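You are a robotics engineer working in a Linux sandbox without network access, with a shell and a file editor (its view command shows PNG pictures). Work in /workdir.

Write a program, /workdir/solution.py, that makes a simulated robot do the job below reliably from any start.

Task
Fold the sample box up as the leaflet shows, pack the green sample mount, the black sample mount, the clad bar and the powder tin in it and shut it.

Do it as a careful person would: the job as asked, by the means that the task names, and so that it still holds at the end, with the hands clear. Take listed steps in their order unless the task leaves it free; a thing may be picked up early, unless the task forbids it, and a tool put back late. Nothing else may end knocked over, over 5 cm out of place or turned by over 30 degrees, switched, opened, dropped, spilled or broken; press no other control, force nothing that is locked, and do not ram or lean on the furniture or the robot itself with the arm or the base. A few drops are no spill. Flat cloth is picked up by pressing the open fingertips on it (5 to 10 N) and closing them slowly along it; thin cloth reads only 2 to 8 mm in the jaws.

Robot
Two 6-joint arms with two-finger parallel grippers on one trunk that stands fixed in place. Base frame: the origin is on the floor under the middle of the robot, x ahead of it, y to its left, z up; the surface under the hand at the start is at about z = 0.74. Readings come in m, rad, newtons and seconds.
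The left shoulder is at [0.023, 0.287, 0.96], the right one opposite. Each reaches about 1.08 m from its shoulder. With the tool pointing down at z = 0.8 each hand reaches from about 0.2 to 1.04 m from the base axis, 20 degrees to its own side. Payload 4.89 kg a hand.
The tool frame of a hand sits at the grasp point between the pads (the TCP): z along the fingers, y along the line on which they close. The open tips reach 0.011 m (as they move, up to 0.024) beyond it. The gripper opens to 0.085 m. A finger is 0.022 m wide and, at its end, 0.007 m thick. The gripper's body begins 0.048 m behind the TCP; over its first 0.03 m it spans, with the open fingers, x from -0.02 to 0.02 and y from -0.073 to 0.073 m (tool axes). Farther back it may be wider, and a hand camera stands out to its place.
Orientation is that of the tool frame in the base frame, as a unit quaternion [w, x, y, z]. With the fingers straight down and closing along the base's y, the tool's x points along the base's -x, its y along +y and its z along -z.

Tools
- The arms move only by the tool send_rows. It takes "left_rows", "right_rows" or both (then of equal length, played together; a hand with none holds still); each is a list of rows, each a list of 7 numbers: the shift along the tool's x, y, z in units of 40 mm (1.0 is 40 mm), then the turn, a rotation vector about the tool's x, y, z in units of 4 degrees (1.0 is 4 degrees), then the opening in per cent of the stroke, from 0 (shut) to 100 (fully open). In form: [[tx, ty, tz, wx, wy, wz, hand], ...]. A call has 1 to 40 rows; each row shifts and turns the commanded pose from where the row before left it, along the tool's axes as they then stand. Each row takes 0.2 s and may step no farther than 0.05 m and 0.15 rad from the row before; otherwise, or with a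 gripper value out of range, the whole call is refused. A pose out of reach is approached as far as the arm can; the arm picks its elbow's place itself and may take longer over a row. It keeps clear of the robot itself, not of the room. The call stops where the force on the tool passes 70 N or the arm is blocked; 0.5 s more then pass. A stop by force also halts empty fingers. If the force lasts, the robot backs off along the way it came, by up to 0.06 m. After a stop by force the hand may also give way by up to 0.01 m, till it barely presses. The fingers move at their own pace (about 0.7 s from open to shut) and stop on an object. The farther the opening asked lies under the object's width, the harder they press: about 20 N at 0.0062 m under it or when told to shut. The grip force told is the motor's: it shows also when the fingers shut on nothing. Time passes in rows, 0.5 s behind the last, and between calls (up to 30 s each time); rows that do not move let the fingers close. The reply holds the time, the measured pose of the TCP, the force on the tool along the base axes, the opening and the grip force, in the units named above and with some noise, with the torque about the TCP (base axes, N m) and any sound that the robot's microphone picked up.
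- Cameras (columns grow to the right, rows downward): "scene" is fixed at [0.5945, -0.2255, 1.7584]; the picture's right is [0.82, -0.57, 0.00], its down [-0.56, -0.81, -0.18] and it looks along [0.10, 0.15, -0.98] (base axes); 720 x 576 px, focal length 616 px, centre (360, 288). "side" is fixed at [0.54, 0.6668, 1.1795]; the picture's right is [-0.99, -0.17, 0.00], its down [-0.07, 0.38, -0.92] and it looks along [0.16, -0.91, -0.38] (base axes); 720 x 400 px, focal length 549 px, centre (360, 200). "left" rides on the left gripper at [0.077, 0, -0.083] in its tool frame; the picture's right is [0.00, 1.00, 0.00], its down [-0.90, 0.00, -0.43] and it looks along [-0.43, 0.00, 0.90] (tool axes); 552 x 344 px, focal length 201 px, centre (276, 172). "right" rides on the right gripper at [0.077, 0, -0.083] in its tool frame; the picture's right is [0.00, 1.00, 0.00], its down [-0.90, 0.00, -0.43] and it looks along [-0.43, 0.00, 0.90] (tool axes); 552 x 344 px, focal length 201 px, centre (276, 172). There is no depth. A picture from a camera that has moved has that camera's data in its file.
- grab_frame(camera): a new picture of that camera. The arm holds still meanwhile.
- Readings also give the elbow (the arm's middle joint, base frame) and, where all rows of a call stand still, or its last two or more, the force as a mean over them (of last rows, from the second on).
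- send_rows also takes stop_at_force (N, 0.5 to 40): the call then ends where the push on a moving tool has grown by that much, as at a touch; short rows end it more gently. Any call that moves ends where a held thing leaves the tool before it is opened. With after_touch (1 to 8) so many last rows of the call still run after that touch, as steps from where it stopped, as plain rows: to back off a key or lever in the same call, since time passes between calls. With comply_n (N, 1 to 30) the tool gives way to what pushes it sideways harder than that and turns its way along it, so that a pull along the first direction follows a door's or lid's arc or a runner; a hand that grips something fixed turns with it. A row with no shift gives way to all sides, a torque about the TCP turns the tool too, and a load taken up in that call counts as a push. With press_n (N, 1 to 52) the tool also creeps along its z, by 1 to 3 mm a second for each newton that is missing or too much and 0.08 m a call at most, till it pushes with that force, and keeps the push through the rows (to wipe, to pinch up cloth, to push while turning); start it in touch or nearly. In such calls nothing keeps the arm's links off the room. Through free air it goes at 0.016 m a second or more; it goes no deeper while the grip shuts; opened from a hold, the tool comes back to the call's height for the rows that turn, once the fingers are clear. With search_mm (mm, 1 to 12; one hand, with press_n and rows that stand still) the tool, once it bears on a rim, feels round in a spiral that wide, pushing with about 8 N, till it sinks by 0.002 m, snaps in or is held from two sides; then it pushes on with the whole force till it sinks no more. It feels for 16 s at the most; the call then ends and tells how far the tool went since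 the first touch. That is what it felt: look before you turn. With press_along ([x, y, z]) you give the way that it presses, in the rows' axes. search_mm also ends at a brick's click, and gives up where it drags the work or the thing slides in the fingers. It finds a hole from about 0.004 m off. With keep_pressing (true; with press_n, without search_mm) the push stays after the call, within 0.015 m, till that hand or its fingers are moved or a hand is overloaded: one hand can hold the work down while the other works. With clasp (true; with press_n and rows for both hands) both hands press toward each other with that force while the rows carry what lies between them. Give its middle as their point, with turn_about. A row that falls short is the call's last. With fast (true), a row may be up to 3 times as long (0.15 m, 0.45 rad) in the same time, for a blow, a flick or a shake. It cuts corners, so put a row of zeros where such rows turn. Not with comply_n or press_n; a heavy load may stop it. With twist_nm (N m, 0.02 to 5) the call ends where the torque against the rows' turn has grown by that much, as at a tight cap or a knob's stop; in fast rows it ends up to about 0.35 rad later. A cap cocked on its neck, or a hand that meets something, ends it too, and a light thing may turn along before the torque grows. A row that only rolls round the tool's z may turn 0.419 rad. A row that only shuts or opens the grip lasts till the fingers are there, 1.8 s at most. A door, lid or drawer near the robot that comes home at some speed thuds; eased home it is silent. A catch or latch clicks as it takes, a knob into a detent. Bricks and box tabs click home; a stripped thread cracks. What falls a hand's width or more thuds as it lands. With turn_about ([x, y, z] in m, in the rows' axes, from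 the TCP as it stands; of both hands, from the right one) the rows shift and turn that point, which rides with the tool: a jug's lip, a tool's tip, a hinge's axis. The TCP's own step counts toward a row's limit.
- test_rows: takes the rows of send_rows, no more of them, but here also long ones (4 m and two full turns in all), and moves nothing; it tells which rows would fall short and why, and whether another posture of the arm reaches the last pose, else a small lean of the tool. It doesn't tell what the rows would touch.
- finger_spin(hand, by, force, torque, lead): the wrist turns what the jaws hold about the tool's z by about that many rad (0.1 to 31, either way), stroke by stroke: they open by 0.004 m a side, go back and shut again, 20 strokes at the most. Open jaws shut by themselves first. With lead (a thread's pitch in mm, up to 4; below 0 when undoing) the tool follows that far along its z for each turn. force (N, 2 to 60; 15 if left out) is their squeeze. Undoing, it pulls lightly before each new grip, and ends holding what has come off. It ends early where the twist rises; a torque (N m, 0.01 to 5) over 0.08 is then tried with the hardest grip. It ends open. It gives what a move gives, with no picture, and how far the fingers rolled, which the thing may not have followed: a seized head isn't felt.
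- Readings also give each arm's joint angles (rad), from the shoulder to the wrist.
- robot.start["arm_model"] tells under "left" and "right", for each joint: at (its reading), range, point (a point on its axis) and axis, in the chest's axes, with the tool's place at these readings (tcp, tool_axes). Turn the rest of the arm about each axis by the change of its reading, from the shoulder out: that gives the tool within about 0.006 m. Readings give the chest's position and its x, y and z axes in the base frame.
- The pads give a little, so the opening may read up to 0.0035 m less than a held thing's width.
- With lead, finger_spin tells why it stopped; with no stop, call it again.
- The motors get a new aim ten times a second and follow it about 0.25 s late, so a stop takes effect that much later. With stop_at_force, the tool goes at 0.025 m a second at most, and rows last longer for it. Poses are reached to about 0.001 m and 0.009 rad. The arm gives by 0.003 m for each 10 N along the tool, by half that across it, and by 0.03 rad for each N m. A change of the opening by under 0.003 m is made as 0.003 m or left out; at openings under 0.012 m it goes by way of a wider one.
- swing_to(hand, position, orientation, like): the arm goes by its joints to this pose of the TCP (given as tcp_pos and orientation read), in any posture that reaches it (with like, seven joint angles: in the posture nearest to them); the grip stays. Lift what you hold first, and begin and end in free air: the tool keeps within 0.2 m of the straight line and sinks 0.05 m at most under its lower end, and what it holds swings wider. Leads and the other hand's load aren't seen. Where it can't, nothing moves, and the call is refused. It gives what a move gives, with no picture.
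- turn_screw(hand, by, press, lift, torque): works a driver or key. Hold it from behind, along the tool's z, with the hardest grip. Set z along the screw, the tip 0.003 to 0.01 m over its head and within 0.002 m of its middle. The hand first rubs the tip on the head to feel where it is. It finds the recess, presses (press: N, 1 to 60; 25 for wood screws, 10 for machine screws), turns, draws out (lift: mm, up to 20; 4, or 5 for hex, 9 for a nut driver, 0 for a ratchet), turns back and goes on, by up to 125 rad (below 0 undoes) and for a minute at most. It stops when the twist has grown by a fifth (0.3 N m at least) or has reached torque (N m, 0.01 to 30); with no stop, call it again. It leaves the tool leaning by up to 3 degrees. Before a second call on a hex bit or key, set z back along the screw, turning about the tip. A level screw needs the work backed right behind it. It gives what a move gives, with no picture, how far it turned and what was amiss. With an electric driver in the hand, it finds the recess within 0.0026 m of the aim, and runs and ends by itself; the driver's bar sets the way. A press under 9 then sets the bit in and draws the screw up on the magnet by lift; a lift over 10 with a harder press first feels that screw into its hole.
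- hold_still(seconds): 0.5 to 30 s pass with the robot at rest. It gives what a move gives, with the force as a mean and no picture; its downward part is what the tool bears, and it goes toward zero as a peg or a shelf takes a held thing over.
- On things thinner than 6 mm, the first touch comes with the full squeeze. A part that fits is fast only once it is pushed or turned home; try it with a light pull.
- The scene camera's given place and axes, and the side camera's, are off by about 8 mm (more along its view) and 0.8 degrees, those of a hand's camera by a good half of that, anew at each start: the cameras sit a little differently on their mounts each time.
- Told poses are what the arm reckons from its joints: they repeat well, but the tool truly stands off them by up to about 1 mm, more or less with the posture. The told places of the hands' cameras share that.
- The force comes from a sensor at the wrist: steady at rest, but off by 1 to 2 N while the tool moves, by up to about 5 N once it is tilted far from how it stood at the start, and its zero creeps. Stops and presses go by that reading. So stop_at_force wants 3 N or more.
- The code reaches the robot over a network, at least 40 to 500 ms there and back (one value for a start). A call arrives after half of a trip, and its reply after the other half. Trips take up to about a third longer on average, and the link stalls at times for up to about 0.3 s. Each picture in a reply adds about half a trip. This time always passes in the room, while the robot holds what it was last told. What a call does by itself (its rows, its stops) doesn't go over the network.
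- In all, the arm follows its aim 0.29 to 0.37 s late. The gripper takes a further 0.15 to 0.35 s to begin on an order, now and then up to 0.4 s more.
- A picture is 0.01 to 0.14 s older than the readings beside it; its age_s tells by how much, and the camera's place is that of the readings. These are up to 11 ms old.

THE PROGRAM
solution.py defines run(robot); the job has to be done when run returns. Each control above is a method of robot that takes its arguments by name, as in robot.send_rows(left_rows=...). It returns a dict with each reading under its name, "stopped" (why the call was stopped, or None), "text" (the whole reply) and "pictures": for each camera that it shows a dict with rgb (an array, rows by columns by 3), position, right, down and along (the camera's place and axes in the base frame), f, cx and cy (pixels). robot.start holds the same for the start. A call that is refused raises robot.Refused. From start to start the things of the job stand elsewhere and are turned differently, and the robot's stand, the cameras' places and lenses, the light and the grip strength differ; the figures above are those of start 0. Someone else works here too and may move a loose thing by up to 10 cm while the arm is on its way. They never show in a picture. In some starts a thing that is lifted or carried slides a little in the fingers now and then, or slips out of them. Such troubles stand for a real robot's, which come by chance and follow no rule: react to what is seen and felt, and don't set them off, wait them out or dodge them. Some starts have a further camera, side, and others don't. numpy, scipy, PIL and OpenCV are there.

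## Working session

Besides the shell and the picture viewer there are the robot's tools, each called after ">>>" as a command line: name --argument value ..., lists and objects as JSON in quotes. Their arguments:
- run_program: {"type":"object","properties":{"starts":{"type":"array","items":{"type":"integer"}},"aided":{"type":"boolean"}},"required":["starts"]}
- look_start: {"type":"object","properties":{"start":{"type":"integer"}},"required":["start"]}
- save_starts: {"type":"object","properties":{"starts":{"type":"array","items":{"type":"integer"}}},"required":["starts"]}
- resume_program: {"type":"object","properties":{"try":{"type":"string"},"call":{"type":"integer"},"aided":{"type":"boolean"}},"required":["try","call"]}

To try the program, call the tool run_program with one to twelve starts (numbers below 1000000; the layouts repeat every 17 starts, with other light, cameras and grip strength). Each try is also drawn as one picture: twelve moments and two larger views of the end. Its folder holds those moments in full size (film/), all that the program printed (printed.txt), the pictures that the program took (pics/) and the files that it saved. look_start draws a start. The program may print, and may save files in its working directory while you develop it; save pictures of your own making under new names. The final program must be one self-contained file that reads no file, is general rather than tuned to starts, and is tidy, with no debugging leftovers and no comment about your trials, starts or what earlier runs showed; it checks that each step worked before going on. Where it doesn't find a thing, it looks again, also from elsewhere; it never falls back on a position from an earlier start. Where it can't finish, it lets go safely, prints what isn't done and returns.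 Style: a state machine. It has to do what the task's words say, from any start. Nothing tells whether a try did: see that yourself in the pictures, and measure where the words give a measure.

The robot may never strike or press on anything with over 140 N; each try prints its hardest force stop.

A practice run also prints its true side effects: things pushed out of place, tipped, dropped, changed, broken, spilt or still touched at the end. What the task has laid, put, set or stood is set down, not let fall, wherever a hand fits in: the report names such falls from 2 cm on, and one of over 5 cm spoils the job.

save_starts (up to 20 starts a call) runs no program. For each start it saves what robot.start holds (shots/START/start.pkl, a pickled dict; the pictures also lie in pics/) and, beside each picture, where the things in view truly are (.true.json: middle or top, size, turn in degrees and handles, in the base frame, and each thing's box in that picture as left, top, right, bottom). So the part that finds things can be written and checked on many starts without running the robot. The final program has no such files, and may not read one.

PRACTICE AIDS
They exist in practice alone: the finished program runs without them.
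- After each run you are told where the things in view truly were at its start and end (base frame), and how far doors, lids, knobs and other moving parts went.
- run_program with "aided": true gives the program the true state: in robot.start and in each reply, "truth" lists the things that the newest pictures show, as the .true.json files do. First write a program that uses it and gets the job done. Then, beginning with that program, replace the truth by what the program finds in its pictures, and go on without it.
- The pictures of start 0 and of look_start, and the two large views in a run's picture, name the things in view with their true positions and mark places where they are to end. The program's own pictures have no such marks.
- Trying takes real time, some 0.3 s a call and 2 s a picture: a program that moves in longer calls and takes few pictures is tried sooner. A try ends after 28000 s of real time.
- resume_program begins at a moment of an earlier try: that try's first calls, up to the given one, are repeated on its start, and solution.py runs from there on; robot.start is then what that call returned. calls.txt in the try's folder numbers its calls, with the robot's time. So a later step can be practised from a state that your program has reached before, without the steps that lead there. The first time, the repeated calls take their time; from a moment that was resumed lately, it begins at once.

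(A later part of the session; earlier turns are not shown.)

View /tmp/m0.png

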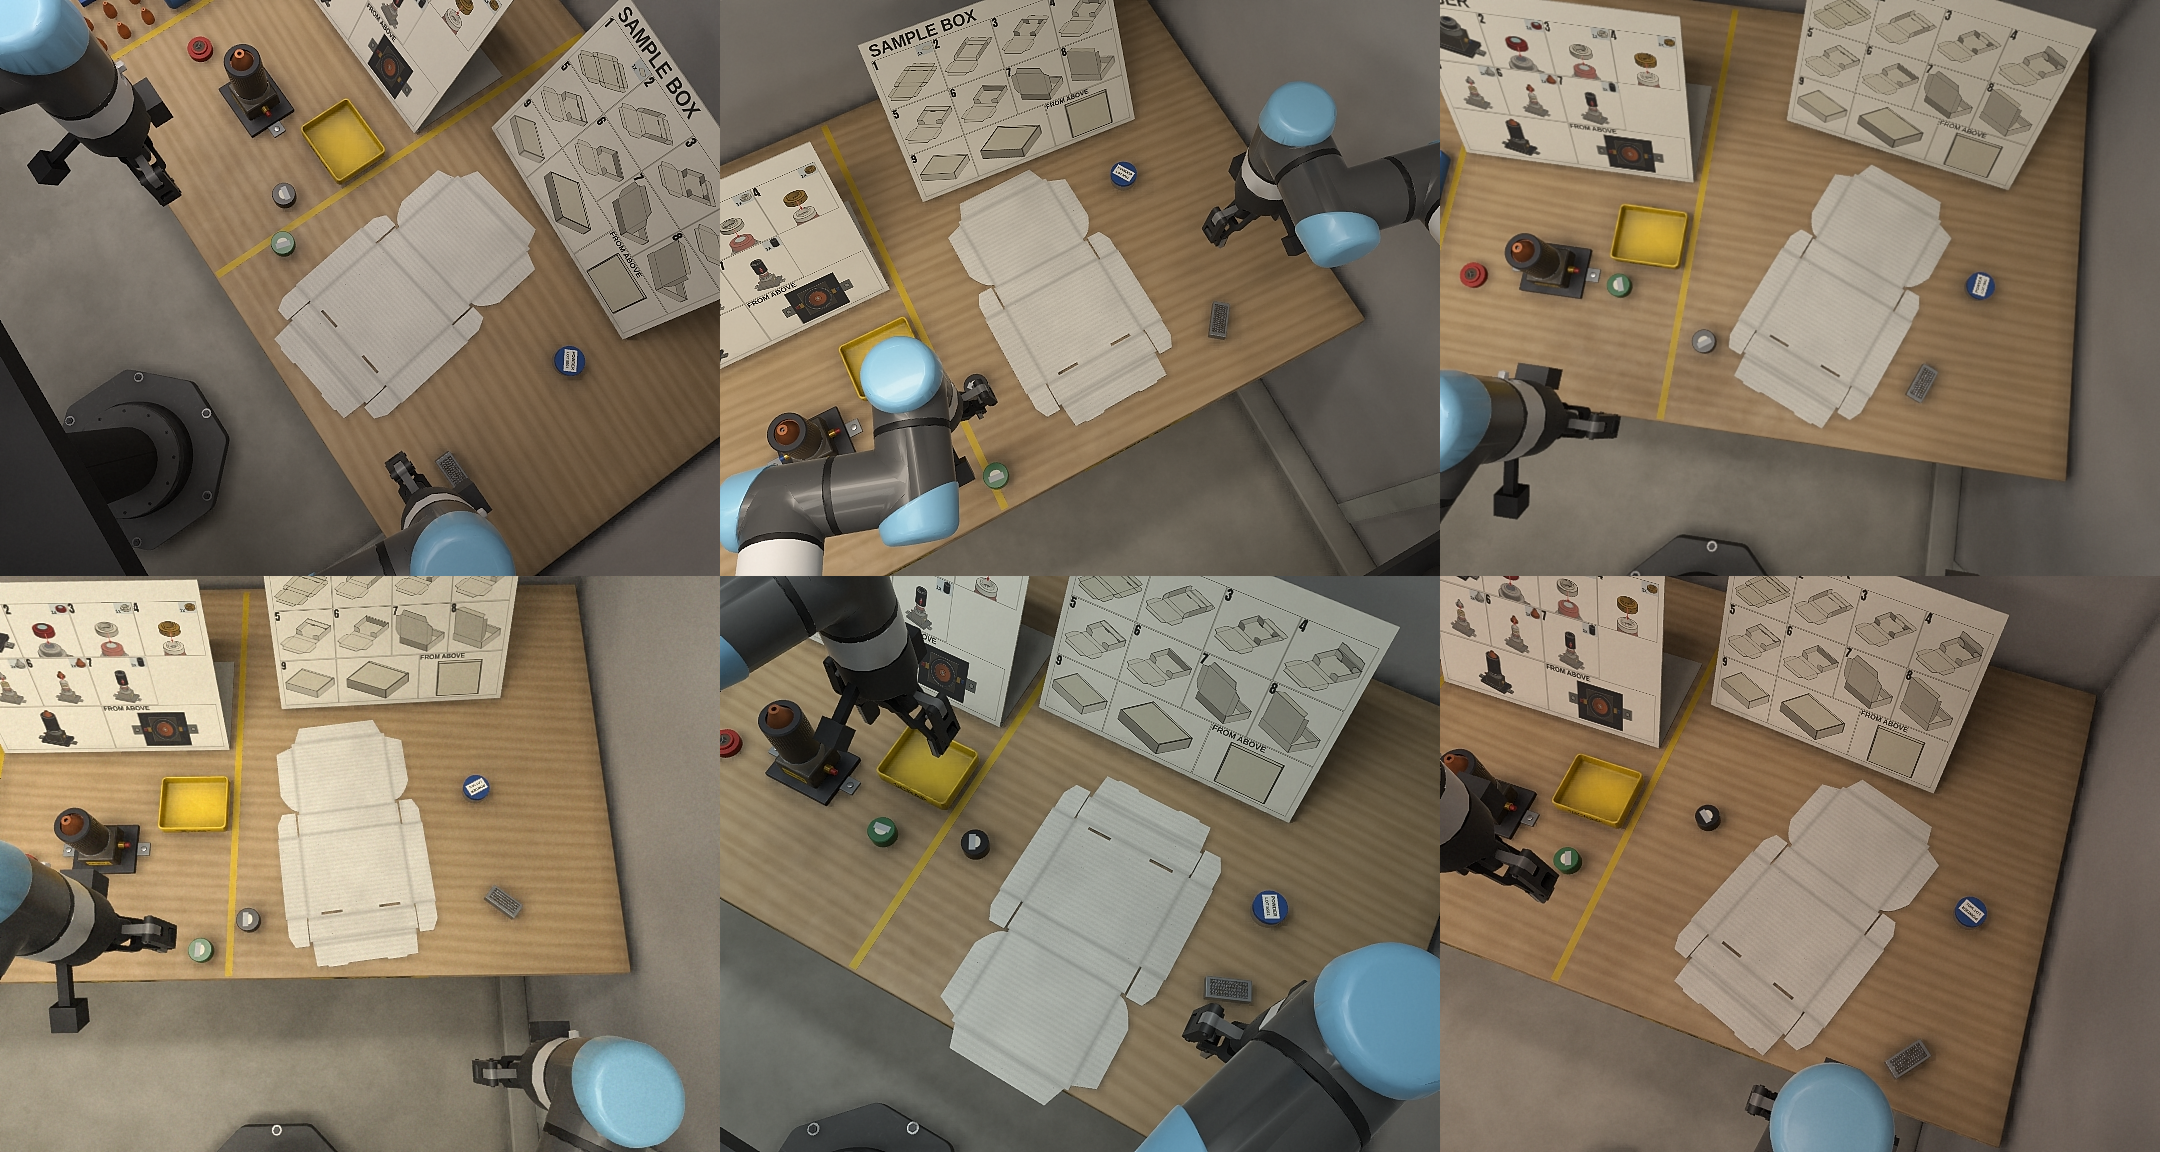

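View /tmp/m1.png

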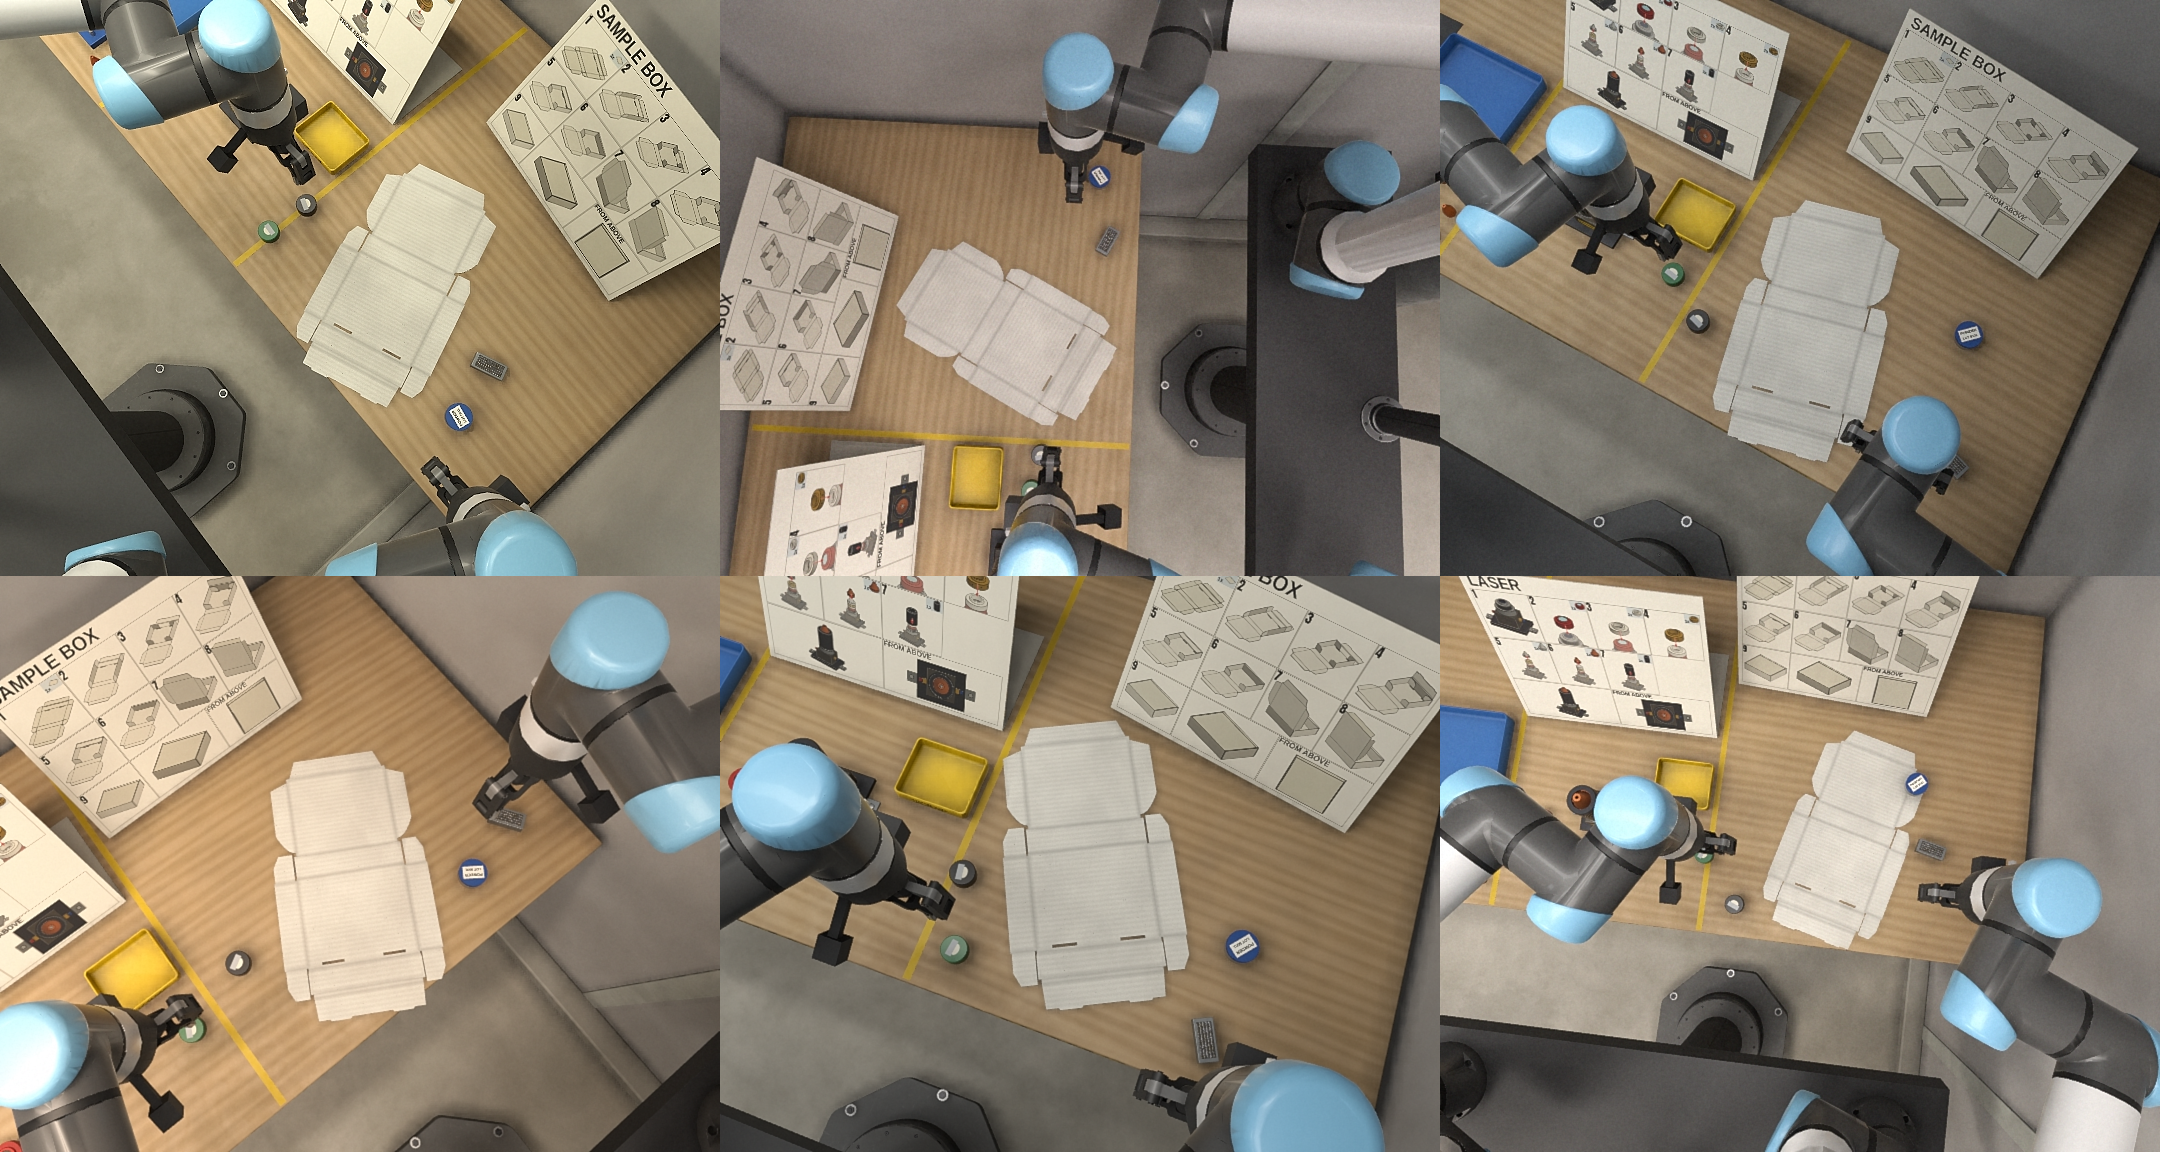

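View /tmp/m2.png

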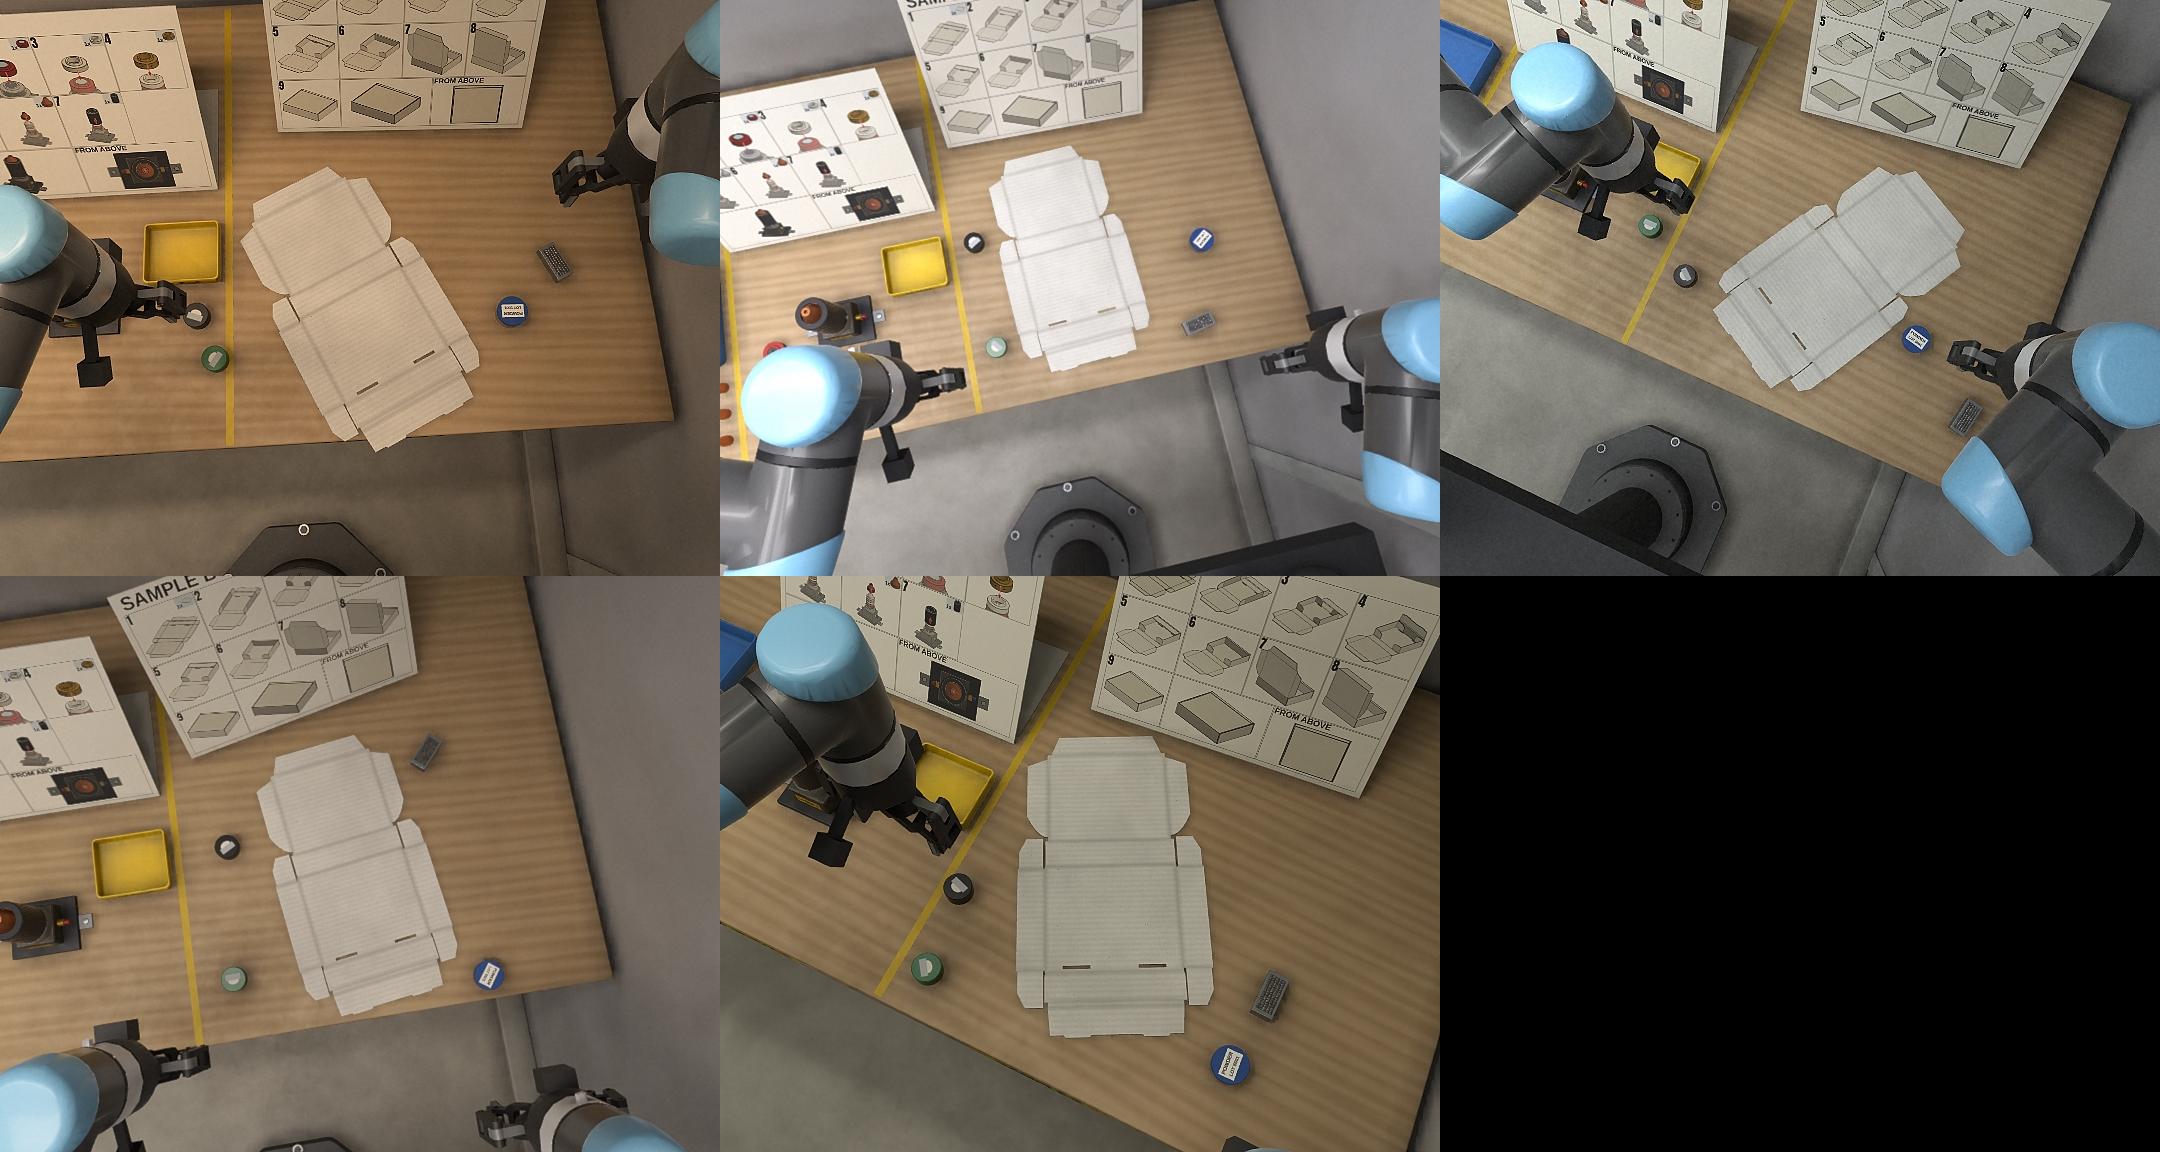

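```bash
cd /workdir; mkdir -p dev; cat > dev/util.py <<'E'
import numpy as np, json, pickle, cv2
def cam_of(path):
    c=json.load(open(path.replace('.png','.json')))
    for k in('position','right','down','along'): c[k]=np.array(c[k])
    c['rgb']=cv2.imread(path)[:,:,::-1].copy()
    return c
def ray(c,u,v):
    return c['along']+c['right']*(u-c['cx'])/c['f']+c['down']*(v-c['cy'])/c['f']
def onz(c,u,v,z):
    d=ray(c,u,v); return c['position']+d*(z-c['position'][2])/d[2]
def proj(c,P):
    d=np.asarray(P,float)-c['position']; w=d@c['along']
    return np.stack([c['cx']+c['f']*(d@c['right'])/w,c['cy']+c['f']*(d@c['down'])/w],-1)
E
python3 -c "
import sys; sys.path.insert(0,'dev')
from util import *
c=cam_of('shots/1/pics/000_scene.png')
print(onz(c,202,201,.74),onz(c,414,118,.74))
c=cam_of('shots/0/pics/000_scene.png')
print(onz(c,493,127,.74),onz(c,622,338,.74))
c=cam_of('shots/8/pics/000_scene.png')
print(onz(c,407,155,.74),onz(c,599,277,.74))
for z in(.9,.95,1.0,1.05): print(z,onz(c,470,10,z),onz(c,697,148,z))
"
```

```text
[ 1.05033937 -0.01740767  0.74      ] [ 1.0217734  -0.43623252  0.74      ]
[1.05783393 0.03124225 0.74      ] [ 1.00930188 -0.38897378  0.74      ]
[ 0.95181846 -0.01886116  0.74      ] [ 0.90671203 -0.43132492  0.74      ]
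0.9 [ 1.17825861 -0.01260748  0.9       ] [ 1.12064531 -0.46258661  0.9       ]
0.95 [ 1.14107107 -0.02405166  0.95      ] [ 1.08590981 -0.45487948  0.95      ]
1.0 [ 1.10388352 -0.03549584  1.        ] [ 1.05117431 -0.44717236  1.        ]
1.05 [ 1.06669597 -0.04694002  1.05      ] [ 1.01643881 -0.43946523  1.05      ]
```

```bash
cd /workdir; cat > dev/base0.py <<'E'
import numpy as np, cv2, json
from scipy.spatial.transform import Rotation as Rot

def q2R(q): return Rot.from_quat([q[1],q[2],q[3],q[0]]).as_matrix()
def R2q(R):
    x,y,z,w=Rot.from_matrix(R).as_quat(); return [float(w),float(x),float(y),float(z)]
def unit(v): v=np.asarray(v,float); return v/np.linalg.norm(v)
def frame(z,y):
    z=unit(z); y=np.asarray(y,float); y=unit(y-z*(y@z)); return np.stack([np.cross(y,z),y,z],1)
class Bot:
    def __init__(s,robot):
        s.r=robot; s.last=robot.start; s.grip={'left':100,'right':100}
    def pose(s,h): return np.array(s.last[h+'_tcp_pos']),q2R(s.last[h+'_orientation'])
    def rows(s,h,p,R,step=0.04,g=None):
        p0,R0=s.pose(h)
        if g is not None: s.grip[h]=g
        rv=Rot.from_matrix(R0.T@R).as_rotvec()
        n=int(max(1,np.ceil(np.linalg.norm(p-p0)/step),np.ceil(np.linalg.norm(rv)/0.14)))
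        out=[]
        for i in range(n):
            Ri=R0@Rot.from_rotvec(rv*i/n).as_matrix()
            out.append([*map(float,Ri.T@(p-p0)/n/0.04),*map(float,np.degrees(rv/n)/4),s.grip[h]])
        return out
    def move(s,h,p,R,step=0.04,g=None,**k):
        rows=s.rows(h,np.array(p,float),R,step,g)
        s.last=s.r.send_rows(**{h+'_rows':rows},**k)
        pp,RR=s.pose(h)
        print(h,'err',np.round((pp-p)*1000,1),np.round(np.degrees(Rot.from_matrix(RR.T@R).magnitude()),2),s.last['stopped'],s.last[h+'_joint angles'])
        return s.last
E
cat dev/base0.py > solution.py; cat >> solution.py <<'E'
def run(robot):
    b=Bot(robot)
    r=b.move('left',[0.5,0.35,1.1],frame([0,0,-1],[0,1,0]))
    print(r['text']); print(r.keys(), r['pictures'].keys())
    # blank from above
    R=frame([-0.43,0,-0.9],[0,1,0])
    for x,y in [(0.47,-0.15),(0.58,-0.13),(0.70,-0.10),(0.78,-0.08)]:
        cam=np.array([x,y,0.74+0.19])
        b.move('right',cam-R@np.array([0.077,0,-0.083]),R)
        r=robot.grab_frame(camera='right')
    print(r['text'])
    A=np.array([0.952,-0.019,0.74]);B=np.array([0.907,-0.431,0.74]);U=np.array([0.148,-0.016,0.26])
    n=unit(np.cross(B-A,U)); print(n)
    look=-n if n[0]<0 else n
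    ex=unit(B-A); up=unit(U)
    # camera on top: tool y = picture right, down in the picture = -up
    y=ex; 
    al=look; dn=np.cross(al,y)
    z=0.9*al-0.43*dn
    R=frame(z,y)
    print(R)
    b.move('right',[0.7,-0.25,1.0],frame([0,0,-1],[0,1,0]))
    b.move('right',[0.7,-0.25,1.0],frame([0,0,-1],[1,0,0]))
    b.move('right',[0.7,-0.25,1.0],R)
    for v in (0.76,0.47,0.2):
        for u in (0.13,0.38,0.62,0.87):
            cam=A+(B-A)*u+U*v-look*0.135
            b.move('right',cam-R@np.array([0.077,0,-0.083]),R)
            robot.grab_frame(camera='right')
E
```

```text
(no output)
```

>>> run_program --starts '[8]' --aided true

```text
start 8: the program ran to its end; ended at 48 s after 36 calls; force stops 0; side effects: none; picture: runs/002_start8/film.png
truly, at the start (base frame, m): sample box middle [0.57, -0.135, 0.741], turned -77.0 degrees; green sample mount middle [0.594, 0.137, 0.75], turned -100.0 degrees; sample box inside top [0.572, -0.135, 0.743], turned -77.0 degrees; black sample mount middle [0.541, 0.054, 0.75], turned -107.0 degrees; clad bar middle [0.534, -0.432, 0.749], turned -110.0 degrees; powder tin middle [0.74, -0.37, 0.752], turned -47.0 degrees; outer cone middle [0.63, 0.315, 0.876], turned -90.0 degrees; sample box right front ear middle [0.501, -0.265, 0.741], turned to 0.0 degrees (shut 90.0, open 0.0); union nut middle [0.63, 0.315, 0.839], turned -90.0 degrees; sample box inner wall middle [0.432, -0.167, 0.741], turned to 0.0 degrees (shut 90.0, open 0.0); sample box right side middle [0.596, -0.243, 0.741], turned to 0.0 degrees (shut 90.0, open 0.0); sample box wall top middle [0.454, -0.162, 0.741], turned to 0.0 degrees (shut 90.0, open 0.0); sample box front wall middle [0.476, -0.157, 0.741], turned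 to -0.0 degrees (shut 90.0, open 0.0); sample box left side middle [0.545, -0.027, 0.741], turned to 0.0 degrees (shut 90.0, open 0.0); sample box left back ear middle [0.638, -0.005, 0.741], turned to 0.0 degrees (shut 90.0, open 0.0); scrap tray middle [0.71, 0.16, 0.752], turned -90.0 degrees
truly, at the end (base frame, m): sample box middle [0.57, -0.135, 0.741], turned -77.0 degrees; green sample mount middle [0.594, 0.137, 0.75], turned -100.0 degrees; sample box inside top [0.572, -0.135, 0.743], turned -77.0 degrees; black sample mount middle [0.541, 0.054, 0.75], turned -107.0 degrees; clad bar middle [0.534, -0.432, 0.749], turned -110.0 degrees; powder tin middle [0.789, -0.316, 0.752], turned 13.0 degrees; box leaflet middle [1.023, -0.242, 0.873], turned -99.0 degrees; sample box right lid wing middle [0.778, -0.19, 0.741], turned to 0.0 degrees (shut 90.0, open 0.0); outer cone middle [0.63, 0.315, 0.876], turned -90.0 degrees; union nut middle [0.63, 0.315, 0.839], turned -90.0 degrees; sample box lid flap middle [0.837, -0.072, 0.741], turned to 0.0 degrees (shut 90.0, open 0.0); sample box right back ear middle [0.689, -0.221, 0.741], turned to 0.0 degrees (shut 90.0, open 0.0); sample box lid middle [0.752, -0.092, 0.741], turned to 0.0 degrees (shut 90.0, open 0.0); sample box back wall middle [0.664, -0.113, 0.741], turned to -0.0 degrees (shut 90.0, open 0.0); burnt lens middle [0.6, 0.455, 0.748], turned -90.0 degrees; sample box right side middle [0.596, -0.243, 0.741], turned to 0.0 degrees (shut 90.0, open 0.0)
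truly, parts that move: sample box right front ear turns from 90 (shut) to 0 (open) degrees: 0 at the start, 0 to 0 on the way, 0 at the end; sample box inner wall turns from 90 (shut) to 0 (open) degrees: 0 at the start, 0 to 0 on the way, 0 at the end; sample box right side turns from 90 (shut) to 0 (open) degrees: 0 at the start, 0 to 0 on the way, 0 at the end; sample box wall top turns from 90 (shut) to 0 (open) degrees: 0 at the start, 0 to 0 on the way, 0 at the end; sample box front wall turns from 90 (shut) to 0 (open) degrees: -0 at the start, -0 to -0 on the way, -0 at the end; sample box left side turns from 90 (shut) to 0 (open) degrees: 0 at the start, 0 to 0 on the way, 0 at the end; sample box left back ear turns from 90 (shut) to 0 (open) degrees: 0 at the start, 0 to 0 on the way, 0 at the end; sample box right back ear turns from 90 (shut) to 0 (open) degrees: 0 at the start, 0 to 0 on the way, 0 at the end
-0.4] 0.27 None [0.23, 1.401, 0.0, 0.04, 1.011, 1.473, 0.211]
taken
[-0.86269407  0.09422629  0.49687055]
[[ 7.37696403e-02 -1.08577571e-01  9.91347039e-01]
 [-8.05736363e-03 -9.94087980e-01 -1.08278196e-01]
 [ 9.97242758e-01 -1.08814826e-18 -7.42083617e-02]]
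right err [ 0.4 -1.4 -0.7] 0.43 None [0.052, 0.417, 0.0, 1.431, 1.847, 1.566, 0.049]
right err [0.4 0.6 0.5] 0.14 None [0.058, 0.415, 0.0, 1.429, 1.847, 1.573, 1.63]
right err [ 0.2 -0.6  0.5] 8.64 None [0.105, 0.646, 0.0, 2.112, 4.184, 1.703, 3.06]
right err [-212.4 -114.2   51.8] 7.5 None [0.199, 0.871, 0.0, 1.716, 4.042, 1.824, 3.061]
right err [-111.3   -7.3   29. ] 6.44 None [0.185, 1.052, 0.0, 1.386, 3.924, 1.833, 3.058]
right err [-58.9  52.7  17.3] 5.68 None [0.12, 1.126, 0.0, 1.265, 3.889, 1.778, 3.06]
right err [-21.9  72.3   8.1] 4.98 None [-0.005, 1.15, 0.0, 1.239, 3.892, 1.658, 3.063]
right err [  -8.9 -189.4   68.8] 5.21 stopped in row 4 (right hand): the arm was blocked; the commanded pose is now the measured one [0.068, 1.208, 0.0, 1.161, 3.875, 1.744, 3.061]
right err [  5.2 -69.9  85.5] 5.44 stopped in row 3 (right hand): the arm was blocked (forearm on something outside); the commanded pose is now the measured one [0.093, 1.206, 0.0, 1.126, 3.866, 1.768, 3.061]
right err [13.5 20.4 90.9] 6.12 stopped in row 3 (right hand): the arm was blocked (forearm on something outside); the commanded pose is now the measured one [0.08, 1.201, 0.0, 1.14, 3.896, 1.754, 3.058]
right err [16.8 84.6 93. ] 6.19 stopped in row 4 (right hand): the arm was blocked (forearm on something outside); the commanded pose is now the measured one [0.024, 1.171, 0.0, 1.211, 3.944, 1.705, 3.058]
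right err [  22.  -199.7  154.1] 6.37 stopped in row 3 (right hand): the arm was blocked (forearm on something outside); the commanded pose is now the measured one [0.061, 1.201, 0.0, 1.178, 3.95, 1.742, 3.058]
right err [ 33.1 -90.4 157.4] 6.89 stopped in row 3 (right hand): the arm was blocked (forearm on something outside); the commanded pose is now the measured one [0.072, 1.206, 0.0, 1.164, 3.957, 1.751, 3.058]
right err [ 41.4   7.  173.2] 7.68 stopped in row 3 (right hand): the arm was blocked (forearm on something outside); the commanded pose is now the measured one [0.068, 1.183, 0.0, 1.18, 3.969, 1.745, 3.058]
right err [ 39.6  84.4 132.3] 6.63 stopped in row 4 (right hand): the arm was blocked (forearm on something outside); the commanded pose is now the measured one [0.03, 1.21, 0.0, 1.244, 4.032, 1.702, 3.056]
```

```bash
cd /workdir; ls -R runs/002_start8; head -80 runs/002_start8/printed.txt; cat runs/002_start8/calls.txt | cut -c1-200 | head -20
```

```text
runs/002_start8:
calls.txt
film
film.png
pics
printed.txt
solution.py

runs/002_start8/film:
00_0s.png
01_7s.png
02_7s.png
03_14s.png
04_22s.png
05_27s.png
06_27s.png
07_34s.png
08_39s.png
09_45s.png
10_45s.png
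11_48s.png

runs/002_start8/pics:
000_left.json
000_left.png
000_right.json
000_right.png
000_scene.json
000_scene.png
000_side.json
000_side.png
003_right.json
003_right.png
006_right.json
006_right.png
008_right.json
008_right.png
010_right.json
010_right.png
017_right.json
017_right.png
019_right.json
019_right.png
022_right.json
022_right.png
024_right.json
024_right.png
026_right.json
026_right.png
029_right.json
029_right.png
031_right.json
031_right.png
034_right.json
034_right.png
036_right.json
036_right.png
038_right.json
038_right.png
041_right.json
041_right.png
043_right.json
043_right.png
left err [-0.2  0.  -0.5] 0.26 None [-0.15, -0.155, 0.0, 1.826, 1.67, 1.567, -0.15]
clock: 2.3
left_tcp_pos: [0.4998, 0.35, 1.0995]
left_orientation: [0.001, 0.0, 1.0, -0.002]
left_contact_force: [-0.3, -0.3, -0.1]
left_wrist_torque: [0.04, -0.03, 0.0]
left_opening: 0.0853
left_gripper_force: 0.0
left_joint angles: [-0.15, -0.155, 0.0, 1.826, 1.67, 1.567, -0.15]
left_elbow: [-0.004, 0.4031, 1.3798]
right_tcp_pos: [0.4487, -0.3354, 1.0126]
right_orientation: [0.0, 0.0, 1.0, 0.0]
right_contact_force: [-0.5, 0.1, 0.0]
right_wrist_torque: [-0.01, -0.08, 0.0]
right_opening: 0.0853
right_gripper_force: 0.1
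right_joint angles: [-0.129, -0.236, 0.0, 2.114, 1.878, 1.571, -0.131]
right_elbow: [-0.0369, -0.3999, 1.3731]
left joints allow a turn about the tool's z of: [2.793, -3.142]
chest position: [-0.0, 0.0001, 0.9602]
chest axes: [[1.0, 0.0001, 0.0], [-0.0001, 1.0, 0.0], [0.0, 0.0, 1.0]]
dict_keys(['stopped', 'text', 'clock', 'left_tcp_pos', 'left_orientation', 'left_contact_force', 'left_wrist_torque', 'left_opening', 'left_gripper_force', 'left_joint angles', 'left_elbow', 'right_tcp_pos', 'right_orientation', 'right_contact_force', 'right_wrist_torque', 'right_opening', 'right_gripper_force', 'right_joint angles', 'right_elbow', "left joints allow a turn about the tool's z of", 'chest position', 'chest axes', 'truth', 'pictures']) dict_keys([])
right err [0.  0.5 0.1] 0.32 None [0.239, 0.503, 0.0, 1.759, 1.826, 1.471, 0.216]
right err [-0.5 -0.4  0.3] 0.42 None [0.227, 0.709, 0.0, 1.398, 1.676, 1.471, 0.206]
right err [ 0.3  0.7 -0. ] 0.2 None [0.23, 1.018, 0.0, 0.813, 1.395, 1.473, 0.211]
right err [-13.3  -3.9  -0.4] 0.27 None [0.23, 1.401, 0.0, 0.04, 1.011, 1.473, 0.211]
taken
[-0.86269407  0.09422629  0.49687055]
[[ 7.37696403e-02 -1.08577571e-01  9.91347039e-01]
 [-8.05736363e-03 -9.94087980e-01 -1.08278196e-01]
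 [ 9.97242758e-01 -1.08814826e-18 -7.42083617e-02]]
right err [ 0.4 -1.4 -0.7] 0.43 None [0.052, 0.417, 0.0, 1.431, 1.847, 1.566, 0.049]
right err [0.4 0.6 0.5] 0.14 None [0.058, 0.415, 0.0, 1.429, 1.847, 1.573, 1.63]
right err [ 0.2 -0.6  0.5] 8.64 None [0.105, 0.646, 0.0, 2.112, 4.184, 1.703, 3.06]
right err [-212.4 -114.2   51.8] 7.5 None [0.199, 0.871, 0.0, 1.716, 4.042, 1.824, 3.061]
right err [-111.3   -7.3   29. ] 6.44 None [0.185, 1.052, 0.0, 1.386, 3.924, 1.833, 3.058]
right err [-58.9  52.7  17.3] 5.68 None [0.12, 1.126, 0.0, 1.265, 3.889, 1.778, 3.06]
right err [-21.9  72.3   8.1] 4.98 None [-0.005, 1.15, 0.0, 1.239, 3.892, 1.658, 3.063]
right err [  -8.9 -189.4   68.8] 5.21 stopped in row 4 (right hand): the arm was blocked; the commanded pose is now the measured one [0.068, 1.208, 0.0, 1.161, 3.875, 1.744, 3.061]
right err [  5.2 -69.9  85.5] 5.44 stopped in row 3 (right hand): the arm was blocked (forearm on something outside); the commanded pose is now the measured one [0.093, 1.206, 0.0, 1.126, 3.866, 1.768, 3.061]
right err [13.5 20.4 90.9] 6.12 stopped in row 3 (right hand): the arm was blocked (forearm on something outside); the commanded pose is now the measured one [0.08, 1.201, 0.0, 1.14, 3.896, 1.754, 3.058]
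right err [16.8 84.6 93. ] 6.19 stopped in row 4 (right hand): the arm was blocked (forearm on something outside); the commanded pose is now the measured one [0.024, 1.171, 0.0, 1.211, 3.944, 1.705, 3.058]
right err [  22.  -199.7  154.1] 6.37 stopped in row 3 (right hand): the arm was blocked (forearm on something outside); the commanded pose is now the measured one [0.061, 1.201, 0.0, 1.178, 3.95, 1.742, 3.058]
right err [ 33.1 -90.4 157.4] 6.89 stopped in row 3 (right hand): the arm was blocked (forearm on something outside); the commanded pose is now the measured one [0.072, 1.206, 0.0, 1.164, 3.957, 1.751, 3.058]
right err [ 41.4   7.  173.2] 7.68 stopped in row 3 (right hand): the arm was blocked (forearm on something outside); the commanded pose is now the measured one [0.068, 1.183, 0.0, 1.18, 3.969, 1.745, 3.058]
right err [ 39.6  84.4 132.3] 6.63 stopped in row 4 (right hand): the arm was blocked (forearm on something outside); the commanded pose is now the measured one [0.03, 1.21, 0.0, 1.244, 4.032, 1.702, 3.056]
1 2.3 s send_rows
2 4.7 s send_rows
3 5.0 s grab_frame
4 6.7 s send_rows
5 7.0 s grab_frame
6 9.0 s send_rows
7 9.3 s grab_frame
8 11.0 s send_rows
9 11.3 s grab_frame
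10 14.1 s send_rows
11 17.4 s send_rows
12 21.6 s send_rows
13 23.4 s send_rows
14 23.7 s grab_frame
15 25.4 s send_rows
16 25.8 s grab_frame
17 27.3 s send_rows
18 27.6 s grab_frame
19 29.3 s send_rows
20 29.6 s grab_frame
```

View /workdir/runs/002_start8/film.png

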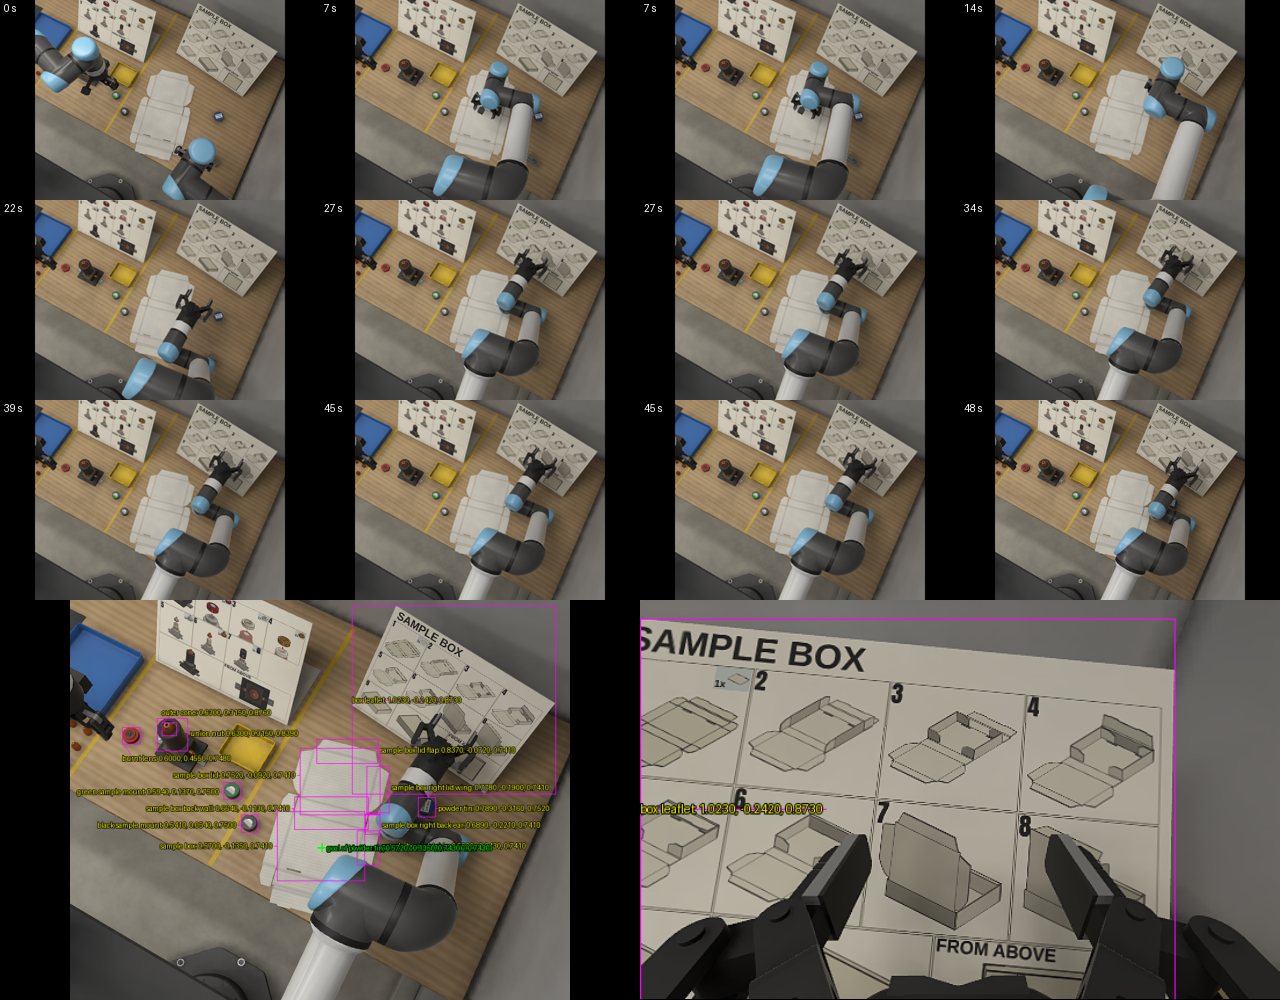

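```bash
cd /workdir; cat > dev/mont.py <<'E'
import sys
from PIL import Image, ImageDraw
# mont.py out cols scale files...
out=sys.argv[1]; cols=int(sys.argv[2]); sc=float(sys.argv[3]); fs=sys.argv[4:]
ims=[Image.open(f).convert('RGB') for f in fs]
ims=[i.resize((int(i.width*sc),int(i.height*sc)),Image.LANCZOS) for i in ims]
w=max(i.width for i in ims);h=max(i.height for i in ims)
W=Image.new('RGB',(w*cols,h*((len(ims)+cols-1)//cols)))
for j,i in enumerate(ims):
    ImageDraw.Draw(i).text((3,3),fs[j].split('/')[-1],fill=(255,255,0))
    W.paste(i,((j%cols)*w,(j//cols)*h))
W.save(out)
E
cd runs/002_start8/pics; python3 /workdir/dev/mont.py /tmp/a.png 2 1.8 019_right.png 022_right.png 024_right.png 026_right.png;  python3 /workdir/dev/mont.py /tmp/b.png 2 1.8 003_right.png 006_right.png 008_right.png 010_right.png
```

```text
(no output)
```

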